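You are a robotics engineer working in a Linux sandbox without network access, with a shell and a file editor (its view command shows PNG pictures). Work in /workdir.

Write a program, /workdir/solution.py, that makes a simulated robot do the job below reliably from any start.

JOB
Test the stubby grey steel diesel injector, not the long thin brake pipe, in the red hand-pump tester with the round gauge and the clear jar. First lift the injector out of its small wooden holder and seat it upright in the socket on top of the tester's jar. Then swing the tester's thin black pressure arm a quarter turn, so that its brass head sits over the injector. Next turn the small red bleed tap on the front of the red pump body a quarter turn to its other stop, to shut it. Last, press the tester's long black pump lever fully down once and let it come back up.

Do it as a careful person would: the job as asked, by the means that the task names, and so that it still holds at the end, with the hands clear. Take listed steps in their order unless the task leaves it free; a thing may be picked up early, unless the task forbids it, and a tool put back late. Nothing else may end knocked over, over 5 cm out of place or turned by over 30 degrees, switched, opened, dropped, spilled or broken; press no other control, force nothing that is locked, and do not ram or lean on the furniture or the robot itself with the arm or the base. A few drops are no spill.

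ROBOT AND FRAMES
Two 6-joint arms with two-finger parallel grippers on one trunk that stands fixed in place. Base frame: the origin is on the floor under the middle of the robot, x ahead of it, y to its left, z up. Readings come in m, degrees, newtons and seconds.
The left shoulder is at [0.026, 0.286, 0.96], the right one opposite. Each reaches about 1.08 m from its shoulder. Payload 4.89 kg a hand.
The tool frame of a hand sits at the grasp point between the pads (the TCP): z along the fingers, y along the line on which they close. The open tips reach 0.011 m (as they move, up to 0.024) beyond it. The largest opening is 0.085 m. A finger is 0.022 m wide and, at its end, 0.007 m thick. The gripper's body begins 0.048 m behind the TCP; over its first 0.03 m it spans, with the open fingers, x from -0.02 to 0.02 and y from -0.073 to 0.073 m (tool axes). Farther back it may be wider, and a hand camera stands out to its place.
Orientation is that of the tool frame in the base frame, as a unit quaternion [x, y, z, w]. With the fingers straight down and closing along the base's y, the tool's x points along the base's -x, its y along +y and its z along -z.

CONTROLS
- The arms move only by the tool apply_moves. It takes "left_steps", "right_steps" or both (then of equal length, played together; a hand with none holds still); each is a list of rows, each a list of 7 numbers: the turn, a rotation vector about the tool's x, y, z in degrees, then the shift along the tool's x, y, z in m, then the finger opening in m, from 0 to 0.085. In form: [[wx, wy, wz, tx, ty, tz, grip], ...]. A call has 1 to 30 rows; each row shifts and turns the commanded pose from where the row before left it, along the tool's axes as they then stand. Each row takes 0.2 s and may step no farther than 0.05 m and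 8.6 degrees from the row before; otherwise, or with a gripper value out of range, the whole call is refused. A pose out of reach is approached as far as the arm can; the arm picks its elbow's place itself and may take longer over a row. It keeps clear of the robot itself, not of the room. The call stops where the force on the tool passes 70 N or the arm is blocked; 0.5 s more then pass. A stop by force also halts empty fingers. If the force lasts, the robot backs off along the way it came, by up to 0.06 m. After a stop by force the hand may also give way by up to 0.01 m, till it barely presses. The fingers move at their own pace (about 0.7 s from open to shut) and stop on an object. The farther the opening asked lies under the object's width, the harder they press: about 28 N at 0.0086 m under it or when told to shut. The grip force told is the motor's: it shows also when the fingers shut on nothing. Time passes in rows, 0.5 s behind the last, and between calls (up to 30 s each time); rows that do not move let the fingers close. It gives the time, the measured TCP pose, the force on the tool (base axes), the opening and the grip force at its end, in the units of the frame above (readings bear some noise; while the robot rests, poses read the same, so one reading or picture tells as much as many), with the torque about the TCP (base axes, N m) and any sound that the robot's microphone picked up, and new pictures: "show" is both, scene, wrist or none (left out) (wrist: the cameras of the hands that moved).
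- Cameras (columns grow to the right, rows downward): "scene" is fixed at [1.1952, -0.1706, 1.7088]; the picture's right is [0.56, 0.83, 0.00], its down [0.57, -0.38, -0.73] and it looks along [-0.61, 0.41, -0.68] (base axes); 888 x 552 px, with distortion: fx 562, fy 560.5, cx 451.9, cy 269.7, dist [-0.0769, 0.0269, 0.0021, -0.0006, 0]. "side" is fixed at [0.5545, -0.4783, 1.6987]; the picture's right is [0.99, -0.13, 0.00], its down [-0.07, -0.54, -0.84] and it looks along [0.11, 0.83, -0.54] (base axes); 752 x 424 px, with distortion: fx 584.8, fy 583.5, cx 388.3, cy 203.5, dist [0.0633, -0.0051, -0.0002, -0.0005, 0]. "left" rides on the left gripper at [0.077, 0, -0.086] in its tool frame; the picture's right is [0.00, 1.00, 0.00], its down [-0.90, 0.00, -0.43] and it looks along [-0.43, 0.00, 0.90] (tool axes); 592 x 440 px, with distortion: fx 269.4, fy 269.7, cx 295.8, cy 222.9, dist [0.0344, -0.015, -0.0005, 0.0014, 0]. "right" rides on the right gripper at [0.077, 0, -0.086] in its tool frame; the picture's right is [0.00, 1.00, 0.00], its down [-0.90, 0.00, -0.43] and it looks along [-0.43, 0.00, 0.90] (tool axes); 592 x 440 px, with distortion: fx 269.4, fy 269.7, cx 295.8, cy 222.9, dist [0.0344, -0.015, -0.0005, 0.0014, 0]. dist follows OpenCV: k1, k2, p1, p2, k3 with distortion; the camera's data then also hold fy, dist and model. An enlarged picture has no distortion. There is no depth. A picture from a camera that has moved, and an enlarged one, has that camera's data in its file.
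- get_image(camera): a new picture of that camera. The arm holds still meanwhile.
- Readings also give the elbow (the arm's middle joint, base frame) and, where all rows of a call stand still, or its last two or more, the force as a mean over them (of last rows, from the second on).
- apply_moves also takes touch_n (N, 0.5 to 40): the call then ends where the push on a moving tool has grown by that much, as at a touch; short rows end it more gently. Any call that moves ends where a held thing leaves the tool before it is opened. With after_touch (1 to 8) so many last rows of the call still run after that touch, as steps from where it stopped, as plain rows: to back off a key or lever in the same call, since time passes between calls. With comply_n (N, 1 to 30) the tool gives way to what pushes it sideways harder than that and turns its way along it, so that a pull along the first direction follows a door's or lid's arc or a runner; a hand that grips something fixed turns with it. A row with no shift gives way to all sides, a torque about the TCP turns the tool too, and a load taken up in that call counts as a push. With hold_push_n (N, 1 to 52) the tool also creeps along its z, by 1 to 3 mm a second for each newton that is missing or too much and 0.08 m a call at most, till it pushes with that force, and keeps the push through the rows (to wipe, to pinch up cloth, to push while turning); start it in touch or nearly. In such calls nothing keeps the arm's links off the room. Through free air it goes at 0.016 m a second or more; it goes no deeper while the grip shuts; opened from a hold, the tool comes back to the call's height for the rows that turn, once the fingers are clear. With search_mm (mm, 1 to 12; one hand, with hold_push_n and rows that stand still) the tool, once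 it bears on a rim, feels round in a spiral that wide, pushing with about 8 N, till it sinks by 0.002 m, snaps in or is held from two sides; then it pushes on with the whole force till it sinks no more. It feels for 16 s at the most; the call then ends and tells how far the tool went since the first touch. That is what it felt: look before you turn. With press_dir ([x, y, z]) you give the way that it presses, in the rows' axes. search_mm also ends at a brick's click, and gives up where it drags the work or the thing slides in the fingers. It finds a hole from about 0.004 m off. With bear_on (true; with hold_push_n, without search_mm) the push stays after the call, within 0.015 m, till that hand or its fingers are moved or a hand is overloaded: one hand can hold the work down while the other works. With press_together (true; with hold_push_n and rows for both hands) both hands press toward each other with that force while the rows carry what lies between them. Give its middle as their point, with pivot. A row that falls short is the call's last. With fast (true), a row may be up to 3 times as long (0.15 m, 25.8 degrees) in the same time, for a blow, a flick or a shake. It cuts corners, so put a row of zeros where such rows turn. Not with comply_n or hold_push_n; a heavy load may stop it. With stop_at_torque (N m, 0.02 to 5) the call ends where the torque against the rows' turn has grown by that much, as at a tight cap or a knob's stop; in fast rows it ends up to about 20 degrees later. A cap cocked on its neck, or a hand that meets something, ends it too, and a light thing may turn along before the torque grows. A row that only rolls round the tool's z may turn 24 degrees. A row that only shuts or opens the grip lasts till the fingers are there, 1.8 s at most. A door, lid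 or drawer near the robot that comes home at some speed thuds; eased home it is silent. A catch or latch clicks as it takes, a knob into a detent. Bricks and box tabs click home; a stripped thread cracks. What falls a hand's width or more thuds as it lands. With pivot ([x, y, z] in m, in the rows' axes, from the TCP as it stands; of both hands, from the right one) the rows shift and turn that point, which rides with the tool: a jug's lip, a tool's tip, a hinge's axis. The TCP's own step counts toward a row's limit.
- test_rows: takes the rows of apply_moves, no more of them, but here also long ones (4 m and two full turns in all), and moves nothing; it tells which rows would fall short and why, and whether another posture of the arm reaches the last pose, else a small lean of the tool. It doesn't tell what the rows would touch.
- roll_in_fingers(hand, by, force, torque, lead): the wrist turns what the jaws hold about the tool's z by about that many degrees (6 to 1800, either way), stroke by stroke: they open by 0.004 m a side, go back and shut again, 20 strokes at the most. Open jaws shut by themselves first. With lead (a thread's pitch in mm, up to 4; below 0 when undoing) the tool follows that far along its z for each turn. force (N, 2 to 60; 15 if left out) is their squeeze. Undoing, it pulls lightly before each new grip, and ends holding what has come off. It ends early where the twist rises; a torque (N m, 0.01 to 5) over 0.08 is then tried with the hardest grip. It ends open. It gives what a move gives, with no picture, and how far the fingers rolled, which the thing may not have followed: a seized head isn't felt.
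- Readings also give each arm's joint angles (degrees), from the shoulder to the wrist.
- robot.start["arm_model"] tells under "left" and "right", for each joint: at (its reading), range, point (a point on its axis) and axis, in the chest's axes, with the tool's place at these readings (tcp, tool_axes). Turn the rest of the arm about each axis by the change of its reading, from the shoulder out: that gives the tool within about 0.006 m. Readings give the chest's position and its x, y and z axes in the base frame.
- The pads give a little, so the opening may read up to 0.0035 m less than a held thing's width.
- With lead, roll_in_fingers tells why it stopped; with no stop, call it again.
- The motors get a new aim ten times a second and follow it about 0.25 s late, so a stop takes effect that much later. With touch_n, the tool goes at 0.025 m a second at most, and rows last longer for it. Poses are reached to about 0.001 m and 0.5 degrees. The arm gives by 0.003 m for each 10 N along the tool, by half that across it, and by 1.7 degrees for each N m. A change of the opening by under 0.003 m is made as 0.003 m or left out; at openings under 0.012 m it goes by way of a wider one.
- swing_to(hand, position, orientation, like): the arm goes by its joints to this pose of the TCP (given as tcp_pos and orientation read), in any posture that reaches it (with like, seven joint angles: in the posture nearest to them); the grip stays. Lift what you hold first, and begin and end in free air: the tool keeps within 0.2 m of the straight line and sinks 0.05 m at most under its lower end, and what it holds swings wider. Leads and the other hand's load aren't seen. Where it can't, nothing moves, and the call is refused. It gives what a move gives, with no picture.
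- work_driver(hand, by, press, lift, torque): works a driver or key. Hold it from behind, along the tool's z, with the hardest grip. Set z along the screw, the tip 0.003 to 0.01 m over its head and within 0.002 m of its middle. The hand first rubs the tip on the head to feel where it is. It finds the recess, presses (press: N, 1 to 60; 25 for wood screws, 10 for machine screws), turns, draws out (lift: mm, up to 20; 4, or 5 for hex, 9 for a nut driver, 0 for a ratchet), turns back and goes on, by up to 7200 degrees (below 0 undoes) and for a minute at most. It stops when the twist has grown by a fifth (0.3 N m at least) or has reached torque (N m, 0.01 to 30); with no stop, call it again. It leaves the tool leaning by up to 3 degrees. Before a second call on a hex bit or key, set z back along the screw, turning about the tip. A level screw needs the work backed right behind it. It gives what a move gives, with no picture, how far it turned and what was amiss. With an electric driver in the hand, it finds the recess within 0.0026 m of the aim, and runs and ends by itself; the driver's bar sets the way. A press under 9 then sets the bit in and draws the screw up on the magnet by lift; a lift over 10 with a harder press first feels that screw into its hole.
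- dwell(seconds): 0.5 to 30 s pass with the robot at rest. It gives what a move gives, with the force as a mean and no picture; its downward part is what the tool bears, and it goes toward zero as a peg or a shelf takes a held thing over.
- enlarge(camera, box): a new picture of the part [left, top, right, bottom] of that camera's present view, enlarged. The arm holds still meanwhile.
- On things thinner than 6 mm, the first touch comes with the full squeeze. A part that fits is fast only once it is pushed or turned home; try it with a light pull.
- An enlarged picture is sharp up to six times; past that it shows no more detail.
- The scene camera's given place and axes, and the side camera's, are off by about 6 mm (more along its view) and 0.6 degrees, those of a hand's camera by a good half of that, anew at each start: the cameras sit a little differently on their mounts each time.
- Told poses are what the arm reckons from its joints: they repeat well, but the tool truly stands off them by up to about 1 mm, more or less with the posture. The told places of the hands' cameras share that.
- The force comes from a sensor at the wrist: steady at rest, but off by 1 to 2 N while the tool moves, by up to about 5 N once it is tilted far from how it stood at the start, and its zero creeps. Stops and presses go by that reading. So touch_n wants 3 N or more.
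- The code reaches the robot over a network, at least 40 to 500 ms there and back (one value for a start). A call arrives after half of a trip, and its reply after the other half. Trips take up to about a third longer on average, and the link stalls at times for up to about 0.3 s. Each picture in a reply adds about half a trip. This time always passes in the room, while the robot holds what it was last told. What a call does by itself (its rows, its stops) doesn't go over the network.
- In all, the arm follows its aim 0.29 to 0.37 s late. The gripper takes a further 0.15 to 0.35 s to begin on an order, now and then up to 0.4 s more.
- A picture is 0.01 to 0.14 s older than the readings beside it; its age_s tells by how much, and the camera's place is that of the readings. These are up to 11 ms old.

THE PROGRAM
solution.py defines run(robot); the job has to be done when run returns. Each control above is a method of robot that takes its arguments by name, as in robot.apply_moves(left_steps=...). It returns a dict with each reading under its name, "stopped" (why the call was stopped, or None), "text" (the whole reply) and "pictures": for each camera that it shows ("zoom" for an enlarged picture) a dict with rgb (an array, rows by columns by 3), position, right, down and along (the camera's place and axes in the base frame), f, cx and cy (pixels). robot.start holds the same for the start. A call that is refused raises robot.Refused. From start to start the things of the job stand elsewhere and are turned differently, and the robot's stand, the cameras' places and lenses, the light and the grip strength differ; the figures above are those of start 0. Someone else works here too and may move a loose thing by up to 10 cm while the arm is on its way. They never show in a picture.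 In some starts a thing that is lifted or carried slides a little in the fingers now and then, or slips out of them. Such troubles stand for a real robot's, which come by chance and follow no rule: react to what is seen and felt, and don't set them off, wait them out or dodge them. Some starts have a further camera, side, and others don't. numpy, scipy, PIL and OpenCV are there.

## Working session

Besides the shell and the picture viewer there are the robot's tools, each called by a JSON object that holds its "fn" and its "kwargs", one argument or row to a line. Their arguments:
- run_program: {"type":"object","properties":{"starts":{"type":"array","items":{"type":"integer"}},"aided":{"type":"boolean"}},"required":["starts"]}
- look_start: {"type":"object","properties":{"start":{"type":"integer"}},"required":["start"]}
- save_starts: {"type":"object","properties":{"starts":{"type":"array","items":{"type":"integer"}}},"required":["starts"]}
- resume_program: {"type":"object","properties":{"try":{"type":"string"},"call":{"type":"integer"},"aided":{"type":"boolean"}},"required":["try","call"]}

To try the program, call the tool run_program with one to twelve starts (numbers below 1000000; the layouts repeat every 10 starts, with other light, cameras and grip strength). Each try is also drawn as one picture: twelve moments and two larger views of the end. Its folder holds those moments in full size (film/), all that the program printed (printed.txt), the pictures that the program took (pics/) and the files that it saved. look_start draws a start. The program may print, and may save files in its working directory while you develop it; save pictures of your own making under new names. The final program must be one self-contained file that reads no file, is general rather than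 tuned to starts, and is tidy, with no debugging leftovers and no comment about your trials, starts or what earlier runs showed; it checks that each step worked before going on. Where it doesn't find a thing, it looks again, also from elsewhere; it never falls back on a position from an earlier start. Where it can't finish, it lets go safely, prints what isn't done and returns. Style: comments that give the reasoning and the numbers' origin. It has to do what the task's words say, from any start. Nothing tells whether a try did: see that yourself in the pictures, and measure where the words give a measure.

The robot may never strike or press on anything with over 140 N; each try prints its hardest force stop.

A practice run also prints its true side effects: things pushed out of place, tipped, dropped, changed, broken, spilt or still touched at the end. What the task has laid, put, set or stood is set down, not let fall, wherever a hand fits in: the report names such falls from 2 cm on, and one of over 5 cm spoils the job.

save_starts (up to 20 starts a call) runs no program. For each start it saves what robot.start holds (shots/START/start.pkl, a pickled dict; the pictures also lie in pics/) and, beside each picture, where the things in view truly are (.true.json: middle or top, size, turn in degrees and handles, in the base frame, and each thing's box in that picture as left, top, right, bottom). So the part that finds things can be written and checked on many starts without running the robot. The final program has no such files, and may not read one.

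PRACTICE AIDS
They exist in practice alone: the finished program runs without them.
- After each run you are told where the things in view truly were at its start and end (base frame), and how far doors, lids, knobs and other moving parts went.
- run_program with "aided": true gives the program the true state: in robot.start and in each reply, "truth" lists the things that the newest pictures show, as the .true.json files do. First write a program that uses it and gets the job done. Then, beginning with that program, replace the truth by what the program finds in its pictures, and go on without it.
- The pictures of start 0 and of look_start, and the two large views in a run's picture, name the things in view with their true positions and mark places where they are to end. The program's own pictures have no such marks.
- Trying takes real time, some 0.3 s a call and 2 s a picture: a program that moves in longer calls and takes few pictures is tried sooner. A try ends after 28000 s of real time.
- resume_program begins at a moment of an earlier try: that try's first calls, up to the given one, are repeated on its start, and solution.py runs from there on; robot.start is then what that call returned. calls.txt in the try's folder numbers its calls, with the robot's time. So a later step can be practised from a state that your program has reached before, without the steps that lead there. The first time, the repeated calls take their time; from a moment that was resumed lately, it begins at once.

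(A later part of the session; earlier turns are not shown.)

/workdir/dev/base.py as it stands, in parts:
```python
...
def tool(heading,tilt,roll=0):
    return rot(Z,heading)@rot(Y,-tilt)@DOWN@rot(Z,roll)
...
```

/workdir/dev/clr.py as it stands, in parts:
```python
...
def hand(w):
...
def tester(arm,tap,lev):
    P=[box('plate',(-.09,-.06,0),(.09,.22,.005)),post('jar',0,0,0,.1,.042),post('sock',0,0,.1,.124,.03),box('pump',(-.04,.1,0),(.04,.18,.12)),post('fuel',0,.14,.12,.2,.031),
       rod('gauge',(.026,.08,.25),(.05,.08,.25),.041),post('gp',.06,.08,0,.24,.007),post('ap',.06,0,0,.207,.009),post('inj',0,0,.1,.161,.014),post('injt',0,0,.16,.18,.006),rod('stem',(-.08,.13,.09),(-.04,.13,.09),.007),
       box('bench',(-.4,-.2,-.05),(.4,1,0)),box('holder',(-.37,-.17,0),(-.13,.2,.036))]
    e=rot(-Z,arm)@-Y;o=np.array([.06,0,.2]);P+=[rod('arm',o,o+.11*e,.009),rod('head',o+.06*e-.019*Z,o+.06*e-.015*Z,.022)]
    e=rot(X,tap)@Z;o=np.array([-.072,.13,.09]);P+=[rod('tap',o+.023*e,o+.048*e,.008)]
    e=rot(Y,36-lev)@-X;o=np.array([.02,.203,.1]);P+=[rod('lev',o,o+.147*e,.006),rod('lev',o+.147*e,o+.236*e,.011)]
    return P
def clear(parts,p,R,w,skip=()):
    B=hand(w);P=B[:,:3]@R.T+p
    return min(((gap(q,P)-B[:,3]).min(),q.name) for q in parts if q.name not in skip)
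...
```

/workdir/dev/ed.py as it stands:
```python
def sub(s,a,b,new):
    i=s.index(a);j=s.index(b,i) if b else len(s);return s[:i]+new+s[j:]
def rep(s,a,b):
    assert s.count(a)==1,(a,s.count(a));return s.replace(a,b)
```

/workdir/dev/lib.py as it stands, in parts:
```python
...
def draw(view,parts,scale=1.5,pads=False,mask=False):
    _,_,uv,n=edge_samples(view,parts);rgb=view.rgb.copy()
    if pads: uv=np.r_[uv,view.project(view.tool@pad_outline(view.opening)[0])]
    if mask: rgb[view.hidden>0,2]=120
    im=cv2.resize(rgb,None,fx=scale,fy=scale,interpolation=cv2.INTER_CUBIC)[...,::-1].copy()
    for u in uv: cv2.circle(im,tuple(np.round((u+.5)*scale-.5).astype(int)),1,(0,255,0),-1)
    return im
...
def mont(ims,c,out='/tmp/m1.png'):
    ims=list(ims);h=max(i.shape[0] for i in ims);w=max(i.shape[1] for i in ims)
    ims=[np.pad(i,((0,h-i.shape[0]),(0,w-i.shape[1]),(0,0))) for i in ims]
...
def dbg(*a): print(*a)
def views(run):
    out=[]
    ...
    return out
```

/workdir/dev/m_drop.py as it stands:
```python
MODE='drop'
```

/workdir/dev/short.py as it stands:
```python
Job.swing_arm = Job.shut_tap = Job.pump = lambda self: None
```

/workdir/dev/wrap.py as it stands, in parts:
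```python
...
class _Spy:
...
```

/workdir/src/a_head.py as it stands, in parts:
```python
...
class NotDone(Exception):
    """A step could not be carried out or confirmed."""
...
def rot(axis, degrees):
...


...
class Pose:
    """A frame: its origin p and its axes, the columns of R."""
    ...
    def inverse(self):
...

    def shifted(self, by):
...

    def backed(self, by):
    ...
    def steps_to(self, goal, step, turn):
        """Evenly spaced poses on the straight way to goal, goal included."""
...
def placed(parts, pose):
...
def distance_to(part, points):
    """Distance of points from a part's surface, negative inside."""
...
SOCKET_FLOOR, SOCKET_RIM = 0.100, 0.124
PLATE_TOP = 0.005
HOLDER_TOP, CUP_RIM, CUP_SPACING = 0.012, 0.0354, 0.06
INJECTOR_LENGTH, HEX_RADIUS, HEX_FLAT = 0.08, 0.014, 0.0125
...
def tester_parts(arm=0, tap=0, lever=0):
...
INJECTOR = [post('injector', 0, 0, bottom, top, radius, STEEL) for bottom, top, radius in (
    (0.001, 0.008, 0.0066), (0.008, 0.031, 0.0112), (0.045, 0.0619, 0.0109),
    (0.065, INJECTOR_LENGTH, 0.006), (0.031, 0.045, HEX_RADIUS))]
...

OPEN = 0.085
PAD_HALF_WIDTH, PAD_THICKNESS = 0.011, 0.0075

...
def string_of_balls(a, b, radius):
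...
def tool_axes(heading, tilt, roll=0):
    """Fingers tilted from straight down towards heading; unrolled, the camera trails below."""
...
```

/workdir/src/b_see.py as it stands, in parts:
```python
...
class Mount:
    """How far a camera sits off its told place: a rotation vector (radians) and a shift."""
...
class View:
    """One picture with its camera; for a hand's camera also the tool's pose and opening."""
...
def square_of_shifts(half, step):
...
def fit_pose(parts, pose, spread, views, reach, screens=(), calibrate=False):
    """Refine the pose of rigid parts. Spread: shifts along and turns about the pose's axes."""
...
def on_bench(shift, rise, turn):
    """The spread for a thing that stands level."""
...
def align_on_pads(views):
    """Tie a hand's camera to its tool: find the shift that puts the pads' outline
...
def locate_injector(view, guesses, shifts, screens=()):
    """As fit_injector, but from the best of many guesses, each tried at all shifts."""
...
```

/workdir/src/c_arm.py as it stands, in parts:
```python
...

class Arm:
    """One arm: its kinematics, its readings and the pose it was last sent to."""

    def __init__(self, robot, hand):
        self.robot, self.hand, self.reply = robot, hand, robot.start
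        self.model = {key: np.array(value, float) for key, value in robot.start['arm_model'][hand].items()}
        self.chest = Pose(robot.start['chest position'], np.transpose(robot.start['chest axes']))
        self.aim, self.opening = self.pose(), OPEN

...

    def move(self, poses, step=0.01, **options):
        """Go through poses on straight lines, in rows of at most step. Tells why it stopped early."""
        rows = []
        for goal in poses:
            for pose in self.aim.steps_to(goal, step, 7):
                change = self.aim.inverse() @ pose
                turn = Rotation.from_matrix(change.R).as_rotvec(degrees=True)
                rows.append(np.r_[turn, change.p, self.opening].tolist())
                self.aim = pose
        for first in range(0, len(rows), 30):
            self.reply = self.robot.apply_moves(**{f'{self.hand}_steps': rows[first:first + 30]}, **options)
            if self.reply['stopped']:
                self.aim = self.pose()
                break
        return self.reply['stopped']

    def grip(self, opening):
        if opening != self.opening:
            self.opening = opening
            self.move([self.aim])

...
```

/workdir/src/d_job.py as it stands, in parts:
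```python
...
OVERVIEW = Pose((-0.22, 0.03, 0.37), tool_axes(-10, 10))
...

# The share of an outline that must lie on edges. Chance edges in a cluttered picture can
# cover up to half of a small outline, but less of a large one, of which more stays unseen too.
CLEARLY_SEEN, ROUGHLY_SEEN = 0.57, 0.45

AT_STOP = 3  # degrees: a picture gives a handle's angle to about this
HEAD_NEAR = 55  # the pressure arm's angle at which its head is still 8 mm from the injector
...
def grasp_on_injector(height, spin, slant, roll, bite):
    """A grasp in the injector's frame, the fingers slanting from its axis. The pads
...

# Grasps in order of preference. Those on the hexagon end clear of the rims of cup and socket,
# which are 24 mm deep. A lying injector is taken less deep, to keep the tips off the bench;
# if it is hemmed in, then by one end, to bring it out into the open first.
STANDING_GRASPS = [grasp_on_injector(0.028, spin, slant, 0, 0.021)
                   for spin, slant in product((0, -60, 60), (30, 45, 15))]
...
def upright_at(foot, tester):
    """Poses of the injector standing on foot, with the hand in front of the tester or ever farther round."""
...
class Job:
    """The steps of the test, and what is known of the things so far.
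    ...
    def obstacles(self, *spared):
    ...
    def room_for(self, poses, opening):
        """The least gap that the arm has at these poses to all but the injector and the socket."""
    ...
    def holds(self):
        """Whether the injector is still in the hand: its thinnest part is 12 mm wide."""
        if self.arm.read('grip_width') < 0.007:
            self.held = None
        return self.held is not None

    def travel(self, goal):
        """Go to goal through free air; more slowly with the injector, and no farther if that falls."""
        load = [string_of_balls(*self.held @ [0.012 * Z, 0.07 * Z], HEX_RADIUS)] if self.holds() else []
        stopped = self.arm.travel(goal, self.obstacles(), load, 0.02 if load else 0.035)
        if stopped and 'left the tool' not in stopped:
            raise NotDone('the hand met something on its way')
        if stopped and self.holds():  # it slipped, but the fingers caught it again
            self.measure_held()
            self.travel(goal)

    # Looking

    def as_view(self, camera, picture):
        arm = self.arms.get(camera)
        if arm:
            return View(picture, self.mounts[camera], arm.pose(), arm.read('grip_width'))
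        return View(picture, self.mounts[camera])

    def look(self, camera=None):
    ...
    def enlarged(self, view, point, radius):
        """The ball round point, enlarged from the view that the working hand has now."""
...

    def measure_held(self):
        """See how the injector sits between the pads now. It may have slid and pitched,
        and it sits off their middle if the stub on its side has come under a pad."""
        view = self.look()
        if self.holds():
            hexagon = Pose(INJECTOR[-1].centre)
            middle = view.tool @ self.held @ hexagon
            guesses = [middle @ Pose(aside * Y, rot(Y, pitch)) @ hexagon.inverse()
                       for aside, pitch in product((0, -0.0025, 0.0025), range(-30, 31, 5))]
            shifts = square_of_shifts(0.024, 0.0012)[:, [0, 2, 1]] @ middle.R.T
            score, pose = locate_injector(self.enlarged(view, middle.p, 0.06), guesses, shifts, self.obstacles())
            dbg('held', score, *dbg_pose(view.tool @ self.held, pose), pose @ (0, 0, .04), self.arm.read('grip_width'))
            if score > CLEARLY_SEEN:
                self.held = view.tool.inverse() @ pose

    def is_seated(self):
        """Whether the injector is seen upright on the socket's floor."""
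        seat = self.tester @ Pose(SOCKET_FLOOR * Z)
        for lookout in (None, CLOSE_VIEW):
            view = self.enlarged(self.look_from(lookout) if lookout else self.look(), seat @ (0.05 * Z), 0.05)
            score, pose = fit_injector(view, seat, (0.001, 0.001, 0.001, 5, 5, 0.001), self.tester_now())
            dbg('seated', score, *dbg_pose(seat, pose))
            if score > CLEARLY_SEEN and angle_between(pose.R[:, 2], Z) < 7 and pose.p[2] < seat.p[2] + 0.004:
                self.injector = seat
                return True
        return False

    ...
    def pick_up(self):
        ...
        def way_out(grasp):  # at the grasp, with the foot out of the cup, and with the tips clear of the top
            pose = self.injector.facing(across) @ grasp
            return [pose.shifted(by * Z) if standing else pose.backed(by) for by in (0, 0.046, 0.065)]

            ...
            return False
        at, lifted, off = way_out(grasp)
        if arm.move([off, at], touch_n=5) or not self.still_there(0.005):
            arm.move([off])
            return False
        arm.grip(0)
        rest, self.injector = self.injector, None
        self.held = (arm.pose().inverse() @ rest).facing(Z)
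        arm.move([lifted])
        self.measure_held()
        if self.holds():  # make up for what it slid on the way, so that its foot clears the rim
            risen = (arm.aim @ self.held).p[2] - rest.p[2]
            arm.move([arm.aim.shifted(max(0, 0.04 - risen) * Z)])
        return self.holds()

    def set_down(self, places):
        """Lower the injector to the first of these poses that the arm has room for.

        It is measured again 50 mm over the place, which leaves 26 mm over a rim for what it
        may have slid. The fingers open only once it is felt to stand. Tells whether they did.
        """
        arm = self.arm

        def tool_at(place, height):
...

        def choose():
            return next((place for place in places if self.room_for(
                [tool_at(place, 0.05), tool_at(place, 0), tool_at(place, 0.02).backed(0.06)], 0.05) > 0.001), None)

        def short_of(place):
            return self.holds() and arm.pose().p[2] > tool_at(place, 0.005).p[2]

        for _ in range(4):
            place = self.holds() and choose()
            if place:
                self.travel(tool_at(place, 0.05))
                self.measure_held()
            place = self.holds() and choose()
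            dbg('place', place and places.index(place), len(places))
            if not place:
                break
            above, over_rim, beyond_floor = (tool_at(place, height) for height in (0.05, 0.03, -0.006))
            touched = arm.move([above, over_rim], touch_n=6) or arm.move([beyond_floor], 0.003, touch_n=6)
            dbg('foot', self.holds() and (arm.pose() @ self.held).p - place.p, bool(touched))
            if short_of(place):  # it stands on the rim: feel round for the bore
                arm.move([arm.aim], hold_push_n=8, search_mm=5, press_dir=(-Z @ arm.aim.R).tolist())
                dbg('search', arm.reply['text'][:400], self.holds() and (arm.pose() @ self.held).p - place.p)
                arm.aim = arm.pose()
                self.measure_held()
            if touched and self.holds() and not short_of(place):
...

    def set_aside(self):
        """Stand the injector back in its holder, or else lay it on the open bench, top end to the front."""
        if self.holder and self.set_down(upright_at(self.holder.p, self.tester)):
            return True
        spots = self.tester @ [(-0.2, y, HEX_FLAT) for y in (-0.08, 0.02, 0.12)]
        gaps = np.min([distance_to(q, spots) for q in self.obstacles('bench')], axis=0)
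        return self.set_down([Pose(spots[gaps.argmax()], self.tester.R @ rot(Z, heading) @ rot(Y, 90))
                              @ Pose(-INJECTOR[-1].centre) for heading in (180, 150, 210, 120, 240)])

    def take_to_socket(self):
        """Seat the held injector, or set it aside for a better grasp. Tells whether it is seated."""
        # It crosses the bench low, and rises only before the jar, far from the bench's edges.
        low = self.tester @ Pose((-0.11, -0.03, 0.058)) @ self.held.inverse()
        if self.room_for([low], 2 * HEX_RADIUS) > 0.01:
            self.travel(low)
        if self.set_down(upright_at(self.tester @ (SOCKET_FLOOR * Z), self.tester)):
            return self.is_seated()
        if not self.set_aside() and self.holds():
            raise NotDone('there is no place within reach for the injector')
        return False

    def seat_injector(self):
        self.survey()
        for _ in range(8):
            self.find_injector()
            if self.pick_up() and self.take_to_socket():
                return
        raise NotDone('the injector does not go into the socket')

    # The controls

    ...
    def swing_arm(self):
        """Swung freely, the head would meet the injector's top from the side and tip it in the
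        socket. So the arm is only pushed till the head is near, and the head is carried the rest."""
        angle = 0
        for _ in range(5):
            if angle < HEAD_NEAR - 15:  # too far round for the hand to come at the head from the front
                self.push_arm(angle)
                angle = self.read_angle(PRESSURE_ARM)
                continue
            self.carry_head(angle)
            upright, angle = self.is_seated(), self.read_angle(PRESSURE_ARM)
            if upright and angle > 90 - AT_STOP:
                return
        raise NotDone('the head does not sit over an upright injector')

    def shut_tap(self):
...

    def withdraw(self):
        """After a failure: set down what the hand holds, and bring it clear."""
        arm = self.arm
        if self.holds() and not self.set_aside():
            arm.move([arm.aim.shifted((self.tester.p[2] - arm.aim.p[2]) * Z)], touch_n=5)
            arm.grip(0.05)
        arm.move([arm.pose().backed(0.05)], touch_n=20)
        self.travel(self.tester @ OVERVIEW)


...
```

View /tmp/m1.png

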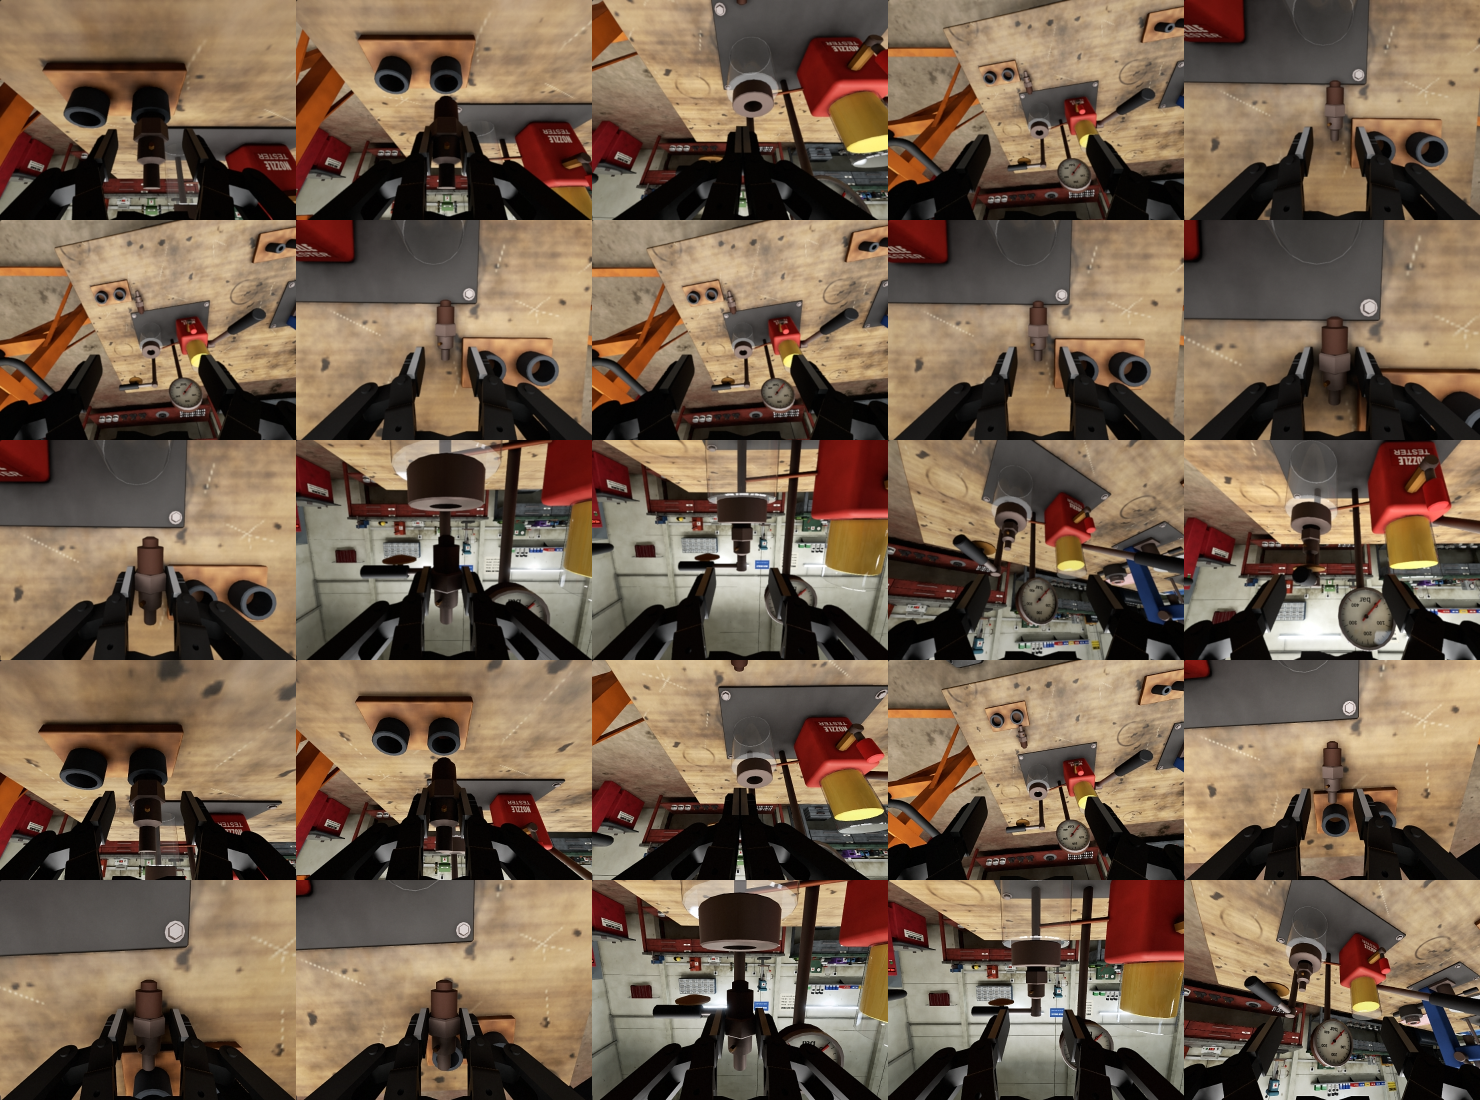

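```bash
cd /workdir && python - <<'E'
exec(open('dev/ed.py').read())
s=open('src/d_job.py').read()
s=sub(s,'    def travel(self, goal):','    # Looking','''    def travel(self, goal):
        """Go to goal through free air; more slowly with the injector, and no farther if that slips."""
        load = [string_of_balls(*self.held @ [0.012 * Z, 0.07 * Z], HEX_RADIUS)] if self.holds() else []
        stopped = self.arm.travel(goal, self.obstacles(), load, 0.02 if load else 0.035)
        if stopped and 'left the tool' not in stopped:
            raise NotDone('the hand met something on its way')

''')
s=sub(s,'    def measure_held(self):','    def is_seated','''    def fit_held(self, view, pivot, radius, heights, pitches):
        """The best fit, in the tool frame, of the injector pitched about pivot, which lies at one of
        these heights on it. It sits off the pads' middle if the stub on its side has come under one."""
        frame = view.tool @ Pose(pivot, self.held.R)
        guesses = [frame @ Pose(aside * Y, rot(Y, pitch)) @ Pose(-height * Z)
                   for aside, height, pitch in product((0, -0.0025, 0.0025), heights, pitches)]
        shifts = square_of_shifts(0.018, 0.0012)[:, [0, 2, 1]] @ frame.R.T
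        score, pose = locate_injector(self.enlarged(view, frame.p, radius), guesses, shifts, self.obstacles())
        dbg('held', score, *dbg_pose(view.tool @ self.held, pose), pose @ (0, 0, .04), self.arm.read('grip_width'))
        return score, view.tool.inverse() @ pose

    def measure_held(self):
        """See how the injector sits between the pads now. Tells whether it is seen there."""
        view = self.look()
        if not self.holds():
            return False
        hexagon = INJECTOR[-1].centre
        fits = [self.fit_held(view, self.held @ hexagon, 0.06, hexagon[2:], range(-30, 31, 5))]
        if fits[0][0] < SURELY_SEEN:  # the pads may have caught it anywhere along its length, swung any way
            fits.append(self.fit_held(view, 0.01 * Z, 0.08, (0.01, 0.04, 0.07), range(-90, 91, 6)))
        score, held = max(fits, key=lambda entry: entry[0])
        if score > CLEARLY_SEEN:
            self.held = held
        return score > CLEARLY_SEEN

''')
s=sub(s,'# The share of an outline','AT_STOP =','''# The share of an outline that must lie on edges. Chance edges in a cluttered picture can
# cover up to half of a small outline, but less of a large one, of which more stays unseen too.
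SURELY_SEEN, CLEARLY_SEEN, ROUGHLY_SEEN = 0.7, 0.57, 0.45

''')
s=sub(s,"        arm.move([lifted])\n",'    def set_down','''        arm.move([lifted])
        least = 0.034 if standing else 0  # the foot must be 10 mm over the rim before it may go sideways
        if self.measure_held() and (arm.pose() @ self.held).p[2] - rest.p[2] > least:
            return True
        if self.holds():  # it slid too far: put it back, to take it afresh
            arm.move([at], 0.003, touch_n=5)
            arm.grip(opening)
            self.held = None
            arm.move([off])
        return False

''')
s=sub(s,"        for _ in range(4):\n            place = self.holds()","            above, over_rim",'''        for _ in range(5):
            place = self.holds() and choose()
            dbg('place', place and places.index(place), len(places))
            if not place:
                break
            self.travel(tool_at(place, 0.05))
            if not self.measure_held():
                break
            if place is not choose() or np.linalg.norm(tool_at(place, 0.05).p - arm.aim.p) > 0.012:
                continue  # it has moved in the fingers, so the way must be planned anew
''')
s=sub(s,'    def set_aside(self):','    def seat_injector','''    def set_aside(self):
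        """Free the hand: stand the injector back in its holder, or lay it on the open bench with its
        top end to the front, or, if it cannot be brought to lie so, lower it there by touch as it is."""
        spots = self.tester @ [(-0.2, y, HEX_FLAT) for y in (-0.08, 0.02, 0.12)]
        spot = spots[np.min([distance_to(q, spots) for q in self.obstacles('bench')], axis=0).argmax()]
        if self.holder:
            self.set_down(upright_at(self.holder.p, self.tester))
        self.set_down([Pose(spot, self.tester.R @ rot(Z, heading) @ rot(Y, 90)) @ Pose(-INJECTOR[-1].centre)
                       for heading in (180, 150, 210, 120, 240)])
        if self.holds():
            above = Pose(spot + (INJECTOR_LENGTH + 0.05) * Z, self.tester.R @ tool_axes(0, 30))
            self.travel(above)
            self.arm.move([Pose(spot, above.R)], 0.004, touch_n=5)
            self.arm.grip(0.05)
            self.held = None
            self.arm.move([above], 0.02)

    def take_to_socket(self):
        """Seat the held injector, or set it aside for a better grasp. Tells whether it is seated."""
        # It crosses the bench low, and rises only before the jar, far from the bench's edges.
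        low = self.tester @ Pose((-0.11, -0.03, 0.058)) @ self.held.inverse()
        if self.room_for([low], 2 * HEX_RADIUS) > 0.01:
            self.travel(low)
            self.measure_held()
        if self.set_down(upright_at(self.tester @ (SOCKET_FLOOR * Z), self.tester)):
            return self.is_seated()
        self.set_aside()
        return False

''')
s=sub(s,'    def withdraw(self):','\n\ndef run','''    def withdraw(self):
        """After a failure: set down what the hand holds, and bring it clear."""
        self.arm.move([self.arm.pose().backed(0.05)], touch_n=20)
        self.set_aside()
        self.travel(self.tester @ OVERVIEW)
''')
open('src/d_job.py','w').write(s)
E
cat > dev/u13.py <<'E'
exec(open('/workdir/dev/lib.py').read())
def dbg_pose(a, b):
    d = a.inverse() @ b; return d.p * 1e3, Rotation.from_matrix(d.R).as_rotvec(degrees=True)
ref=[v for v in views('014_start47') if v.tool is not None]
cam=ref[0].tool.inverse()@ref[0].told; held0=[v.held for v in ref if v.held][0]
d='/workdir/runs/018_start857/pics/';m=Mount(True)
def V(n,w):
    p=json.load(open(d+n+'.json'));p['rgb']=cv2.imread(d+n+'.png')[...,::-1].copy()
    told=Pose(p['position'],np.column_stack([p[k] for k in('right','down','along')]));return View(p,m,told@cam.inverse(),w)
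vs=[V('004_left',.085),V('007_left',.085)];align_on_pads(vs)
T=fit_pose(tester_parts(),Pose((.87,.17,.86)),on_bench(.01,.005,2),vs,.008,calibrate=True);print(T.p*1e3)
class A:
    def read(s,n): return s.w
j=Job.__new__(Job);j.arm=A();j.arm.w=.0156;j.tester,j.holder,j.held,j.injector,j.angles=T,Pose((.583,.1,.872)),held0,None,ref[0].angles
ims=[]
for n in ('028','036','044','051','059','095','127','151'):
    v=V(n+'_zoom',.0156);j.look=lambda:v;j.enlarged=lambda *a:v
    t=time.time();print(n,j.measure_held(),round(time.time()-t,1));ims.append(draw(v,placed(INJECTOR,v.tool@j.held),.6))
mont(ims,4)
E
python dev/u13.py
```

```text
[870.77 171.8  859.93]
held 0.6637798 [3.37 0.57 2.1 ] [ 3.24  2.46 -0.14] [0.59 0.1  0.96] 0.0156
held 0.84735537 [15.11 -0.84 39.26] [ 1.39 13.56  0.54] [0.61 0.1  0.99] 0.0156
028 True 10.2
held 0.68547356 [33.2   1.03 17.68] [  2.88 -45.64   1.11] [0.89 0.17 1.09] 0.0156
held 0.7609772 [-31.64   1.92  22.53] [-4.03 91.39  4.02] [0.89 0.18 1.07] 0.0156
036 True 9.4
held 0.5029575 [-13.71  -0.95  -1.33] [-9.57 -5.48 -0.14] [0.91 0.19 1.04] 0.0156
held 0.5511527 [34.66 -1.03  9.18] [  0.21 -75.39   0.18] [0.89 0.18 1.03] 0.0156
044 False 9.6
held 0.85095876 [-0.46  1.41 -5.34] [10.29  0.15  0.23] [0.9  0.17 1.06] 0.0156
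051 True 1.3
held 0.57917494 [-11.51  -1.34 -15.49] [ 21.15 -11.27  -0.  ] [0.88 0.15 1.04] 0.0156
held 0.7916322 [  4.96  -1.79 -51.35] [ 3.32 11.84 -0.38] [0.84 0.17 1.02] 0.0156
059 True 9.0
held 0.8051197 [ 2.31  0.54 -3.26] [1.61 3.33 0.  ] [0.56 0.1  0.97] 0.0156
095 True 1.2
held 0.8658344 [-13.4   -2.14  10.61] [-11.71 -13.47  -0.6 ] [0.57 0.1  0.98] 0.0156
127 True 1.5
held 0.8258256 [ 4.67 -0.04  7.6 ] [ 15.12 -13.99   1.48] [0.53 0.09 0.98] 0.0156
151 True 0.9
```

View /tmp/m1.png

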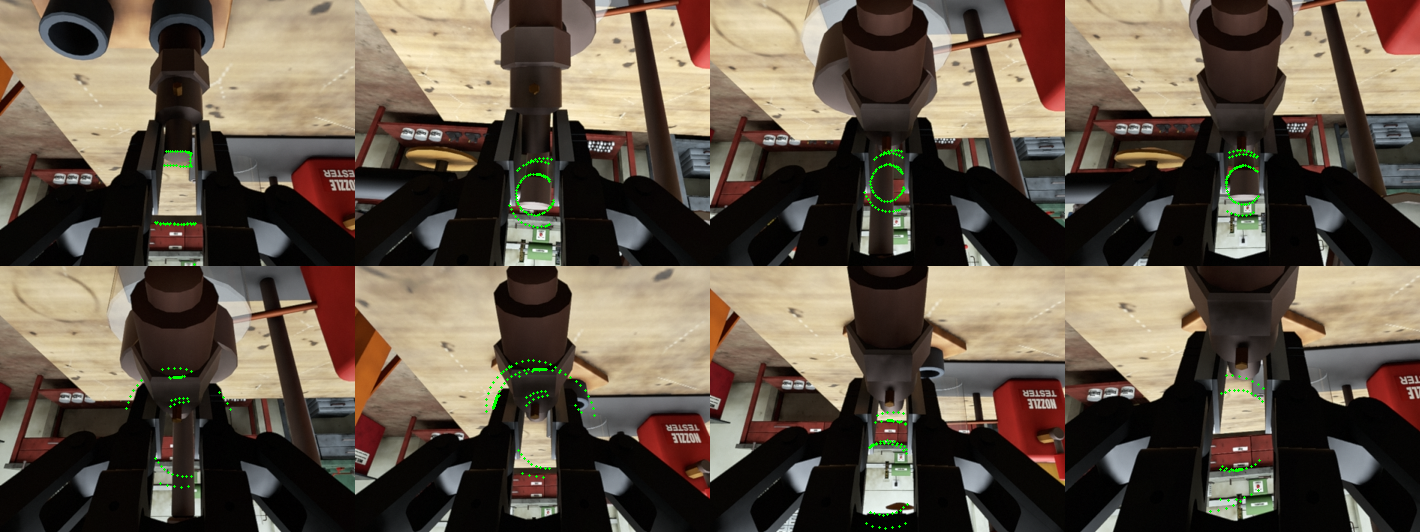

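```bash
cd /workdir && python - <<'E'
exec(open('dev/ed.py').read())
s=open('src/d_job.py').read()
s=rep(s,'SURELY_SEEN, CLEARLY_SEEN, ROUGHLY_SEEN = 0.7, 0.57, 0.45','CLEARLY_SEEN, ROUGHLY_SEEN = 0.57, 0.45')
s=sub(s,'    def travel(self, goal):','    # Looking','''    def holds_firmly(self):
        """Whether the pads are on its body, 22 mm or more across. By an end or its stub it swings freely."""
        return self.holds() and self.arm.read('grip_width') > 0.018

    def load(self):
        """The held injector as balls in the tool frame. Caught by its stub, it hangs up to 30 mm lower."""
        lowest = 0.012 if self.holds_firmly() else -0.018
        return [string_of_balls(*self.held @ [lowest * Z, 0.07 * Z], HEX_RADIUS)] if self.holds() else []

    def travel(self, goal):
        """Go to goal through free air; more slowly with the injector, and no farther if that falls."""
        stopped = self.arm.travel(goal, self.obstacles(), self.load(), 0.02 if self.holds() else 0.035)
        if stopped and SLIPPED not in stopped:
            raise NotDone('the hand met something on its way')

''')
s=sub(s,'    def fit_held(self','    def is_seated','''    def measure_held(self):
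        """See how the injector sits between the pads now. Tells whether it is seen there, firmly held.

        It may have slid and pitched, and it sits off their middle if its side pin has come under a pad.
        """
        view = self.look()
        if not self.holds_firmly():
            return False
        hexagon = Pose(INJECTOR[-1].centre)
        middle = view.tool @ self.held @ hexagon
        guesses = [middle @ Pose(aside * Y, rot(Y, pitch)) @ hexagon.inverse()
                   for aside, pitch in product((0, -0.0025, 0.0025), range(-30, 31, 5))]
        shifts = square_of_shifts(0.024, 0.0012)[:, [0, 2, 1]] @ middle.R.T
        score, pose = locate_injector(self.enlarged(view, middle.p, 0.06), guesses, shifts, self.obstacles())
        dbg('held', score, *dbg_pose(view.tool @ self.held, pose), pose @ (0, 0, .04), self.arm.read('grip_width'))
        if score > CLEARLY_SEEN:
            self.held = view.tool.inverse() @ pose
        return score > CLEARLY_SEEN

''')
s=sub(s,"        arm.move([lifted])\n",'    def seat_injector','''        arm.move([lifted])
        # Out of a cup or socket it may go sideways only once its foot is seen 10 mm over the rim.
        clear = self.measure_held() and (arm.pose() @ self.held).p[2] > rest.p[2] + BORE_DEPTH + 0.01
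        if standing and not clear:
            self.put_down_by_touch(at)
        return self.holds()

    def put_down_by_touch(self, lowest):
        """Lower the injector, however it hangs, till it bears on something; then let go and rise again."""
        if self.holds():
            start = self.arm.aim
            self.arm.move([lowest], 0.003, touch_n=4)
            self.arm.grip(0.05)
            self.held = None
            self.arm.move([start.shifted(0.02 * Z)])

    def set_down(self, places):
        """Lower the injector to the first of these poses that the arm has room for.

        It is measured again 50 mm over the place, which leaves 26 mm over a rim for what it
        may have slid. The fingers open only once it is felt to stand. Tells whether they did.
        """
        arm = self.arm

        def tool_at(place, height):
            return place.shifted(height * Z) @ self.held.inverse()

        def choose():
            return next((place for place in places if self.room_for(
                [tool_at(place, 0.05), tool_at(place, 0), tool_at(place, 0.02).backed(0.06)], 0.05) > 0.001), None)

        def short_of(place):
            return self.holds_firmly() and arm.pose().p[2] > tool_at(place, 0.005).p[2]

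        for _ in range(5):
            place = self.holds_firmly() and choose()
            dbg('place', place and places.index(place), len(places))
            if not place:
                break
            self.travel(tool_at(place, 0.05))
            if not self.measure_held():
                break
            above, over_rim, beyond_floor = (tool_at(place, height) for height in (0.05, 0.03, -0.006))
            if place is not choose() or np.linalg.norm(above.p - arm.aim.p) > 0.012:
                continue  # it has moved in the fingers, so the way must be planned anew
            touched = arm.move([above, over_rim], touch_n=6) or arm.move([beyond_floor], 0.003, touch_n=6)
            dbg('foot', self.holds() and (arm.pose() @ self.held).p - place.p, bool(touched))
            if short_of(place):  # it stands on the rim: feel round for the bore
                arm.move([arm.aim], hold_push_n=8, search_mm=5, press_dir=(-Z @ arm.aim.R).tolist())
                dbg('search', self.holds() and (arm.pose() @ self.held).p - place.p)
                arm.aim = arm.pose()
                self.measure_held()
            if touched and self.holds() and not short_of(place):
                arm.grip(0.05)
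                self.held, self.injector = None, place
                arm.move([arm.aim.backed(0.06).shifted(0.02 * Z)], 0.02)
                return True
            arm.move([above])
        return False

    def set_aside(self):
        """Free the hand: stand the injector back in its holder, or lay it on the open bench with its
        top end to the front, or, if it cannot be brought to lie so, lower it there as it is."""
        spots = self.tester @ [(-0.18, y, HEX_FLAT) for y in (-0.08, 0.02, 0.12)]
        spots = spots[np.argsort(-np.min([distance_to(q, spots) for q in self.obstacles('bench')], axis=0))]
        if self.holder:
            self.set_down(upright_at(self.holder.p, self.tester))
        self.set_down([Pose(spots[0], self.tester.R @ rot(Z, heading) @ rot(Y, 90)) @ Pose(-INJECTOR[-1].centre)
                       for heading in (180, 150, 210, 120, 240)])
        for spot, axes in product(spots, (self.arm.aim.R, self.tester.R @ tool_axes(0, 30))):
            lowest, above = (Pose(spot + height * Z, axes) for height in (0.02, INJECTOR_LENGTH + 0.04))
            if self.holds() and self.room_for([above, lowest], 0.05) > 0:
                self.travel(above)
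                self.put_down_by_touch(lowest)

    def take_to_socket(self):
        """Seat the held injector, or set it aside for a better grasp. Tells whether it is seated."""
        # It crosses the bench low, and rises only before the jar, far from the bench's edges.
        low = self.tester @ Pose((-0.11, -0.03, 0.064)) @ self.held.inverse()
        if self.holds_firmly() and self.room_for([low], 2 * HEX_RADIUS) > 0.01:
            self.travel(low)
        if self.set_down(upright_at(self.tester @ (SOCKET_FLOOR * Z), self.tester)):
            return self.is_seated()
        self.set_aside()
        return False

''')
s=s.replace("(-0.18, y, HEX_FLAT)","(-0.2, y, HEX_FLAT)")
s=rep(s,"for by in (0, 0.046, 0.065)]","for by in (0, 0.05, 0.065)]")
s=rep(s,"""rims of cup and socket,
# which are 24 mm deep. A lying injector is taken less deep, to keep the tips off the bench;
# if it is hemmed in, then by one end, to bring it out into the open first.""","""rims of cup and socket.
# A lying injector is taken less deep, to keep the tips off the bench; if it is hemmed in,
# then by one end, to bring it out into the open first.""")
s=rep(s,"grasp_on_injector(0.028, spin, slant, 0, 0.021)","grasp_on_injector(BORE_DEPTH + 0.004, spin, slant, 0, 0.021)")
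open('src/d_job.py','w').write(s)
s=open('src/a_head.py').read()
s=rep(s,"PLATE_TOP = 0.005\n","BORE_DEPTH = SOCKET_RIM - SOCKET_FLOOR  # the holder's cups are as deep\nPLATE_TOP = 0.005\n")
s=rep(s,"OPEN = 0.085\n","OPEN, EMPTY = 0.085, 0.007  # under that opening nothing is held: the injector's thinnest part is 12 mm\n")
open('src/a_head.py','w').write(s)
s=open('src/d_job.py').read()
s=rep(s,'''        """Whether the injector is still in the hand: its thinnest part is 12 mm wide."""
        if self.arm.read('grip_width') < 0.007:''','''        """Whether the injector is still in the hand."""
        if self.arm.read('grip_width') < EMPTY:''')
open('src/d_job.py','w').write(s)
s=open('src/c_arm.py').read()
s=rep(s,"class Arm:","SLIPPED = 'left the tool'  # the robot's words when it stops because a held thing slips\n\n\nclass Arm:")
s=sub(s,'    def move(self','    def grip','''    def move(self, poses, step=0.01, **options):
        """Go through poses on straight lines, in rows of at most step. Tells why it stopped early."""
        way = [pose for start, goal in zip([self.aim, *poses], poses) for pose in start.steps_to(goal, step, 7)]
        while way:
            leg, way = way[:30], way[30:]
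            changes = [a.inverse() @ b for a, b in zip([self.aim, *leg], leg)]
            rows = [np.r_[Rotation.from_matrix(change.R).as_rotvec(degrees=True), change.p, self.opening].tolist()
                    for change in changes]
            self.reply = self.robot.apply_moves(**{f'{self.hand}_steps': rows}, **options)
            stopped = self.reply['stopped']
            self.aim = self.pose() if stopped else leg[-1]
            if stopped and (SLIPPED not in stopped or self.read('grip_width') < EMPTY):
                return stopped
            if stopped:  # the fingers have caught the thing again: go on from the row that was reached
                way = leg[np.argmin([np.linalg.norm(pose.p - self.aim.p) for pose in leg]):] + way
                way[:1] = self.aim.steps_to(way[0], step, 7)
        return None

''')
open('src/c_arm.py','w').write(s)
open('dev/inj.py','w').write('''# injected troubles; MODE: drop (falls out), catch (brief opening), rim, moved
_S = dict(done=False)
def _rng(spy): return np.random.default_rng(int(spy.start['pictures']['scene']['rgb'].sum()) % 100000)
def inject(spy, name, kw):
    job = _Spy.job
    if MODE not in ('drop', 'catch') or _S['done'] or name != 'apply_moves' or not job or job.held is None: return
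    key = job.arm.hand + '_steps'; rows = kw[key]
    k = _S.setdefault('k', int(_rng(spy).integers(*KRANGE)))
    if k > len(rows): _S['k'] -= len(rows); return
    _S['done'] = True
    dbg('INJECT', k, len(rows))
    if MODE == 'catch':
        return spy.r.apply_moves(**{**kw, key: rows[:k] + [[0] * 6 + [0.029]] + [[0] * 7] + rows[k:]})
    spy.r.apply_moves(**{key: rows[:k]})
    spy.r.apply_moves(**{key: [[0] * 6 + [0.04]]})
    r = dict(spy.r.apply_moves(**{key: [[0] * 7]})); r['stopped'] = 'injected: the held thing left the tool'
    return r
''')
open('dev/m_catch.py','w').write("MODE='catch';KRANGE=(2,4)\n")
open('dev/m_drop.py','w').write("MODE='drop';KRANGE=(4,31)\n")
E
./mk.sh dev/inj.py dev/m_catch.py dev/short.py
```

```text
(no output)
```

{"fn": "run_program", "kwargs": {
  "starts": [857,41,43],
  "aided": true
}}

```text
start 857: the program ran to its end; ended at 143 s after 74 calls; force stops 0; side effects: none; picture: runs/019_start857/film.png
truly, at the start (base frame, m): diesel injector middle [0.583, 0.1, 0.912], turned 0.0 degrees; diesel nozzle tester holder top [0.87, 0.17, 0.96], turned -90.0 degrees; diesel nozzle tester pressure pipe middle [0.93, 0.111, 1.06], turned to 0.0 degrees (shut 0.0, open 90.0); diesel nozzle tester bleed tap middle [0.798, 0.3, 0.975], turned to 90.0 degrees (shut 0.0, open 90.0); diesel nozzle tester pump lever middle [0.786, 0.37, 1.037], turned to -0.0 degrees (shut 0.0, open 35.0)
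truly, at the end (base frame, m): diesel injector middle [0.583, 0.099, 0.912], turned 15.0 degrees; diesel nozzle tester holder top [0.87, 0.17, 0.96], turned -90.0 degrees; diesel nozzle tester pressure pipe middle [0.93, 0.111, 1.06], turned to 0.0 degrees (shut 0.0, open 90.0); diesel nozzle tester bleed tap middle [0.798, 0.3, 0.975], turned to 90.0 degrees (shut 0.0, open 90.0); diesel nozzle tester pump lever middle [0.786, 0.37, 1.037], turned to -0.0 degrees (shut 0.0, open 35.0); diesel nozzle tester bar gauge needle middle [0.9, 0.258, 1.102], turned to -0.0 degrees (shut 0.0, open 270.0); diesel nozzle tester sealing head middle [0.93, 0.11, 1.043], slid to -0.0 (shut 0.0, open 0.008); nozzle holder middle [0.583, 0.07, 0.878], turned -90.0 degrees
truly, parts that move: diesel nozzle tester pressure pipe turns from 0 (shut) to 90 (open) degrees: 0 at the start, 0 to 0 on the way, 0 at the end; diesel nozzle tester bleed tap turns from 0 (shut) to 90 (open) degrees: 90 at the start, 90 to 90 on the way, 90 at the end; diesel nozzle tester pump lever turns from 0 (shut) to 35 (open) degrees: -0 at the start, -0 to -0 on the way, -0 at the end; diesel nozzle tester sealing head slides from 0 (shut) to 8 (open) mm: -0 at the start, -0 to -0 on the way, -0 at the end; diesel nozzle tester bar gauge needle turns from 0 (shut) to 270 (open) degrees: -0 at the start, -0 to -0 on the way, -0 at the end; springs drawer slides from 0 (shut) to 351 (open) mm: 0 at the start, 0 to 0 on the way, 0 at the end; pipe flaring press lever turns from 0 (shut) to 70 (open) degrees: -0 at the start, -0 to -0 on the way, -0 at the end; pipe flaring press punch slides from 0 (shut) to 44 (open) mm: -0 at the start, -0 to -0 on the way, -0 at the end
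Not done: seating the injector, swinging the pressure arm over it, shutting the bleed tap, the pump stroke (the hand cannot get at the injector).

start 41: the program ran to its end; ended at 109 s after 58 calls; force stops 0; side effects: none; picture: runs/019_start41/film.png
truly, at the start (base frame, m): diesel injector middle [0.624, 0.058, 0.912], turned -45.0 degrees; diesel nozzle tester holder top [0.771, -0.106, 0.96], turned -135.0 degrees; diesel nozzle tester pressure pipe middle [0.771, -0.19, 1.06], turned to 0.0 degrees (shut 0.0, open 90.0); diesel nozzle tester bleed tap middle [0.812, 0.037, 0.975], turned to 90.0 degrees (shut 0.0, open 90.0); diesel nozzle tester pump lever middle [0.853, 0.096, 1.037], turned to -0.0 degrees (shut 0.0, open 35.0)
truly, at the end (base frame, m): diesel injector middle [0.771, -0.105, 1.0], turned -44.0 degrees; diesel nozzle tester holder top [0.771, -0.106, 0.96], turned -135.0 degrees; diesel nozzle tester pressure pipe middle [0.771, -0.19, 1.06], turned to 0.0 degrees (shut 0.0, open 90.0); diesel nozzle tester bleed tap middle [0.812, 0.037, 0.975], turned to 90.0 degrees (shut 0.0, open 90.0); diesel nozzle tester pump lever middle [0.853, 0.096, 1.037], turned to -0.0 degrees (shut 0.0, open 35.0); diesel nozzle tester sealing head middle [0.771, -0.191, 1.043], slid to -0.0 (shut 0.0, open 0.008); nozzle holder middle [0.603, 0.037, 0.878], turned -135.0 degrees; springs drawer middle [0.776, 0.066, 0.745], slid to 0.0 (shut 0.0, open 0.351)
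truly, parts that move: diesel nozzle tester pressure pipe turns from 0 (shut) to 90 (open) degrees: 0 at the start, 0 to 0 on the way, 0 at the end; diesel nozzle tester bleed tap turns from 0 (shut) to 90 (open) degrees: 90 at the start, 90 to 90 on the way, 90 at the end; diesel nozzle tester pump lever turns from 0 (shut) to 35 (open) degrees: -0 at the start, -0 to -0 on the way, -0 at the end; diesel nozzle tester bar gauge needle turns from 0 (shut) to 270 (open) degrees: -0 at the start, -0 to -0 on the way, -0 at the end; diesel nozzle tester sealing head slides from 0 (shut) to 8 (open) mm: -0 at the start, -0 to -0 on the way, -0 at the end; springs drawer slides from 0 (shut) to 351 (open) mm: 0 at the start, 0 to 0 on the way, 0 at the end
Done: injector seated, pressure arm over it, bleed tap shut, one pump stroke made.

start 43: the program ran to its end; ended at 96 s after 53 calls; force stops 0; side effects: none; picture: runs/019_start43/film.png
truly, at the start (base frame, m): diesel injector middle [0.749, 0.1, 0.912], turned 0.0 degrees; diesel nozzle tester holder top [0.92, 0.17, 0.96], turned -90.0 degrees; diesel nozzle tester pressure pipe middle [0.98, 0.111, 1.06], turned to 0.0 degrees (shut 0.0, open 90.0); diesel nozzle tester bleed tap middle [0.848, 0.3, 0.975], turned to 90.0 degrees (shut 0.0, open 90.0); diesel nozzle tester pump lever middle [0.836, 0.37, 1.037], turned to -0.0 degrees (shut 0.0, open 35.0); cut brake pipe middle [0.7, 0.575, 0.942], turned 0.0 degrees
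truly, at the end (base frame, m): diesel injector middle [0.92, 0.17, 1.0], turned 0.0 degrees; diesel nozzle tester holder top [0.92, 0.17, 0.96], turned -90.0 degrees; diesel nozzle tester pressure pipe middle [0.98, 0.111, 1.06], turned to 0.0 degrees (shut 0.0, open 90.0); diesel nozzle tester bleed tap middle [0.848, 0.3, 0.975], turned to 90.0 degrees (shut 0.0, open 90.0); diesel nozzle tester pump lever middle [0.836, 0.37, 1.037], turned to -0.0 degrees (shut 0.0, open 35.0); diesel nozzle tester bar gauge needle middle [0.95, 0.258, 1.102], turned to -0.0 degrees (shut 0.0, open 270.0); diesel nozzle tester sealing head middle [0.98, 0.11, 1.043], slid to -0.0 (shut 0.0, open 0.008); nozzle holder middle [0.75, 0.07, 0.878], turned -90.0 degrees; springs drawer middle [0.802, 0.295, 0.745], slid to 0.0 (shut 0.0, open 0.351)
truly, parts that move: diesel nozzle tester pressure pipe turns from 0 (shut) to 90 (open) degrees: 0 at the start, 0 to 0 on the way, 0 at the end; diesel nozzle tester bleed tap turns from 0 (shut) to 90 (open) degrees: 90 at the start, 90 to 90 on the way, 90 at the end; diesel nozzle tester pump lever turns from 0 (shut) to 35 (open) degrees: -0 at the start, -0 to -0 on the way, -0 at the end; diesel nozzle tester bar gauge needle turns from 0 (shut) to 270 (open) degrees: -0 at the start, -0 to -0 on the way, -0 at the end; diesel nozzle tester sealing head slides from 0 (shut) to 8 (open) mm: -0 at the start, -0 to -0 on the way, -0 at the end; springs drawer slides from 0 (shut) to 351 (open) mm: 0 at the start, 0 to 0 on the way, 0 at the end
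Done: injector seated, pressure arm over it, bleed tap shut, one pump stroke made.
```

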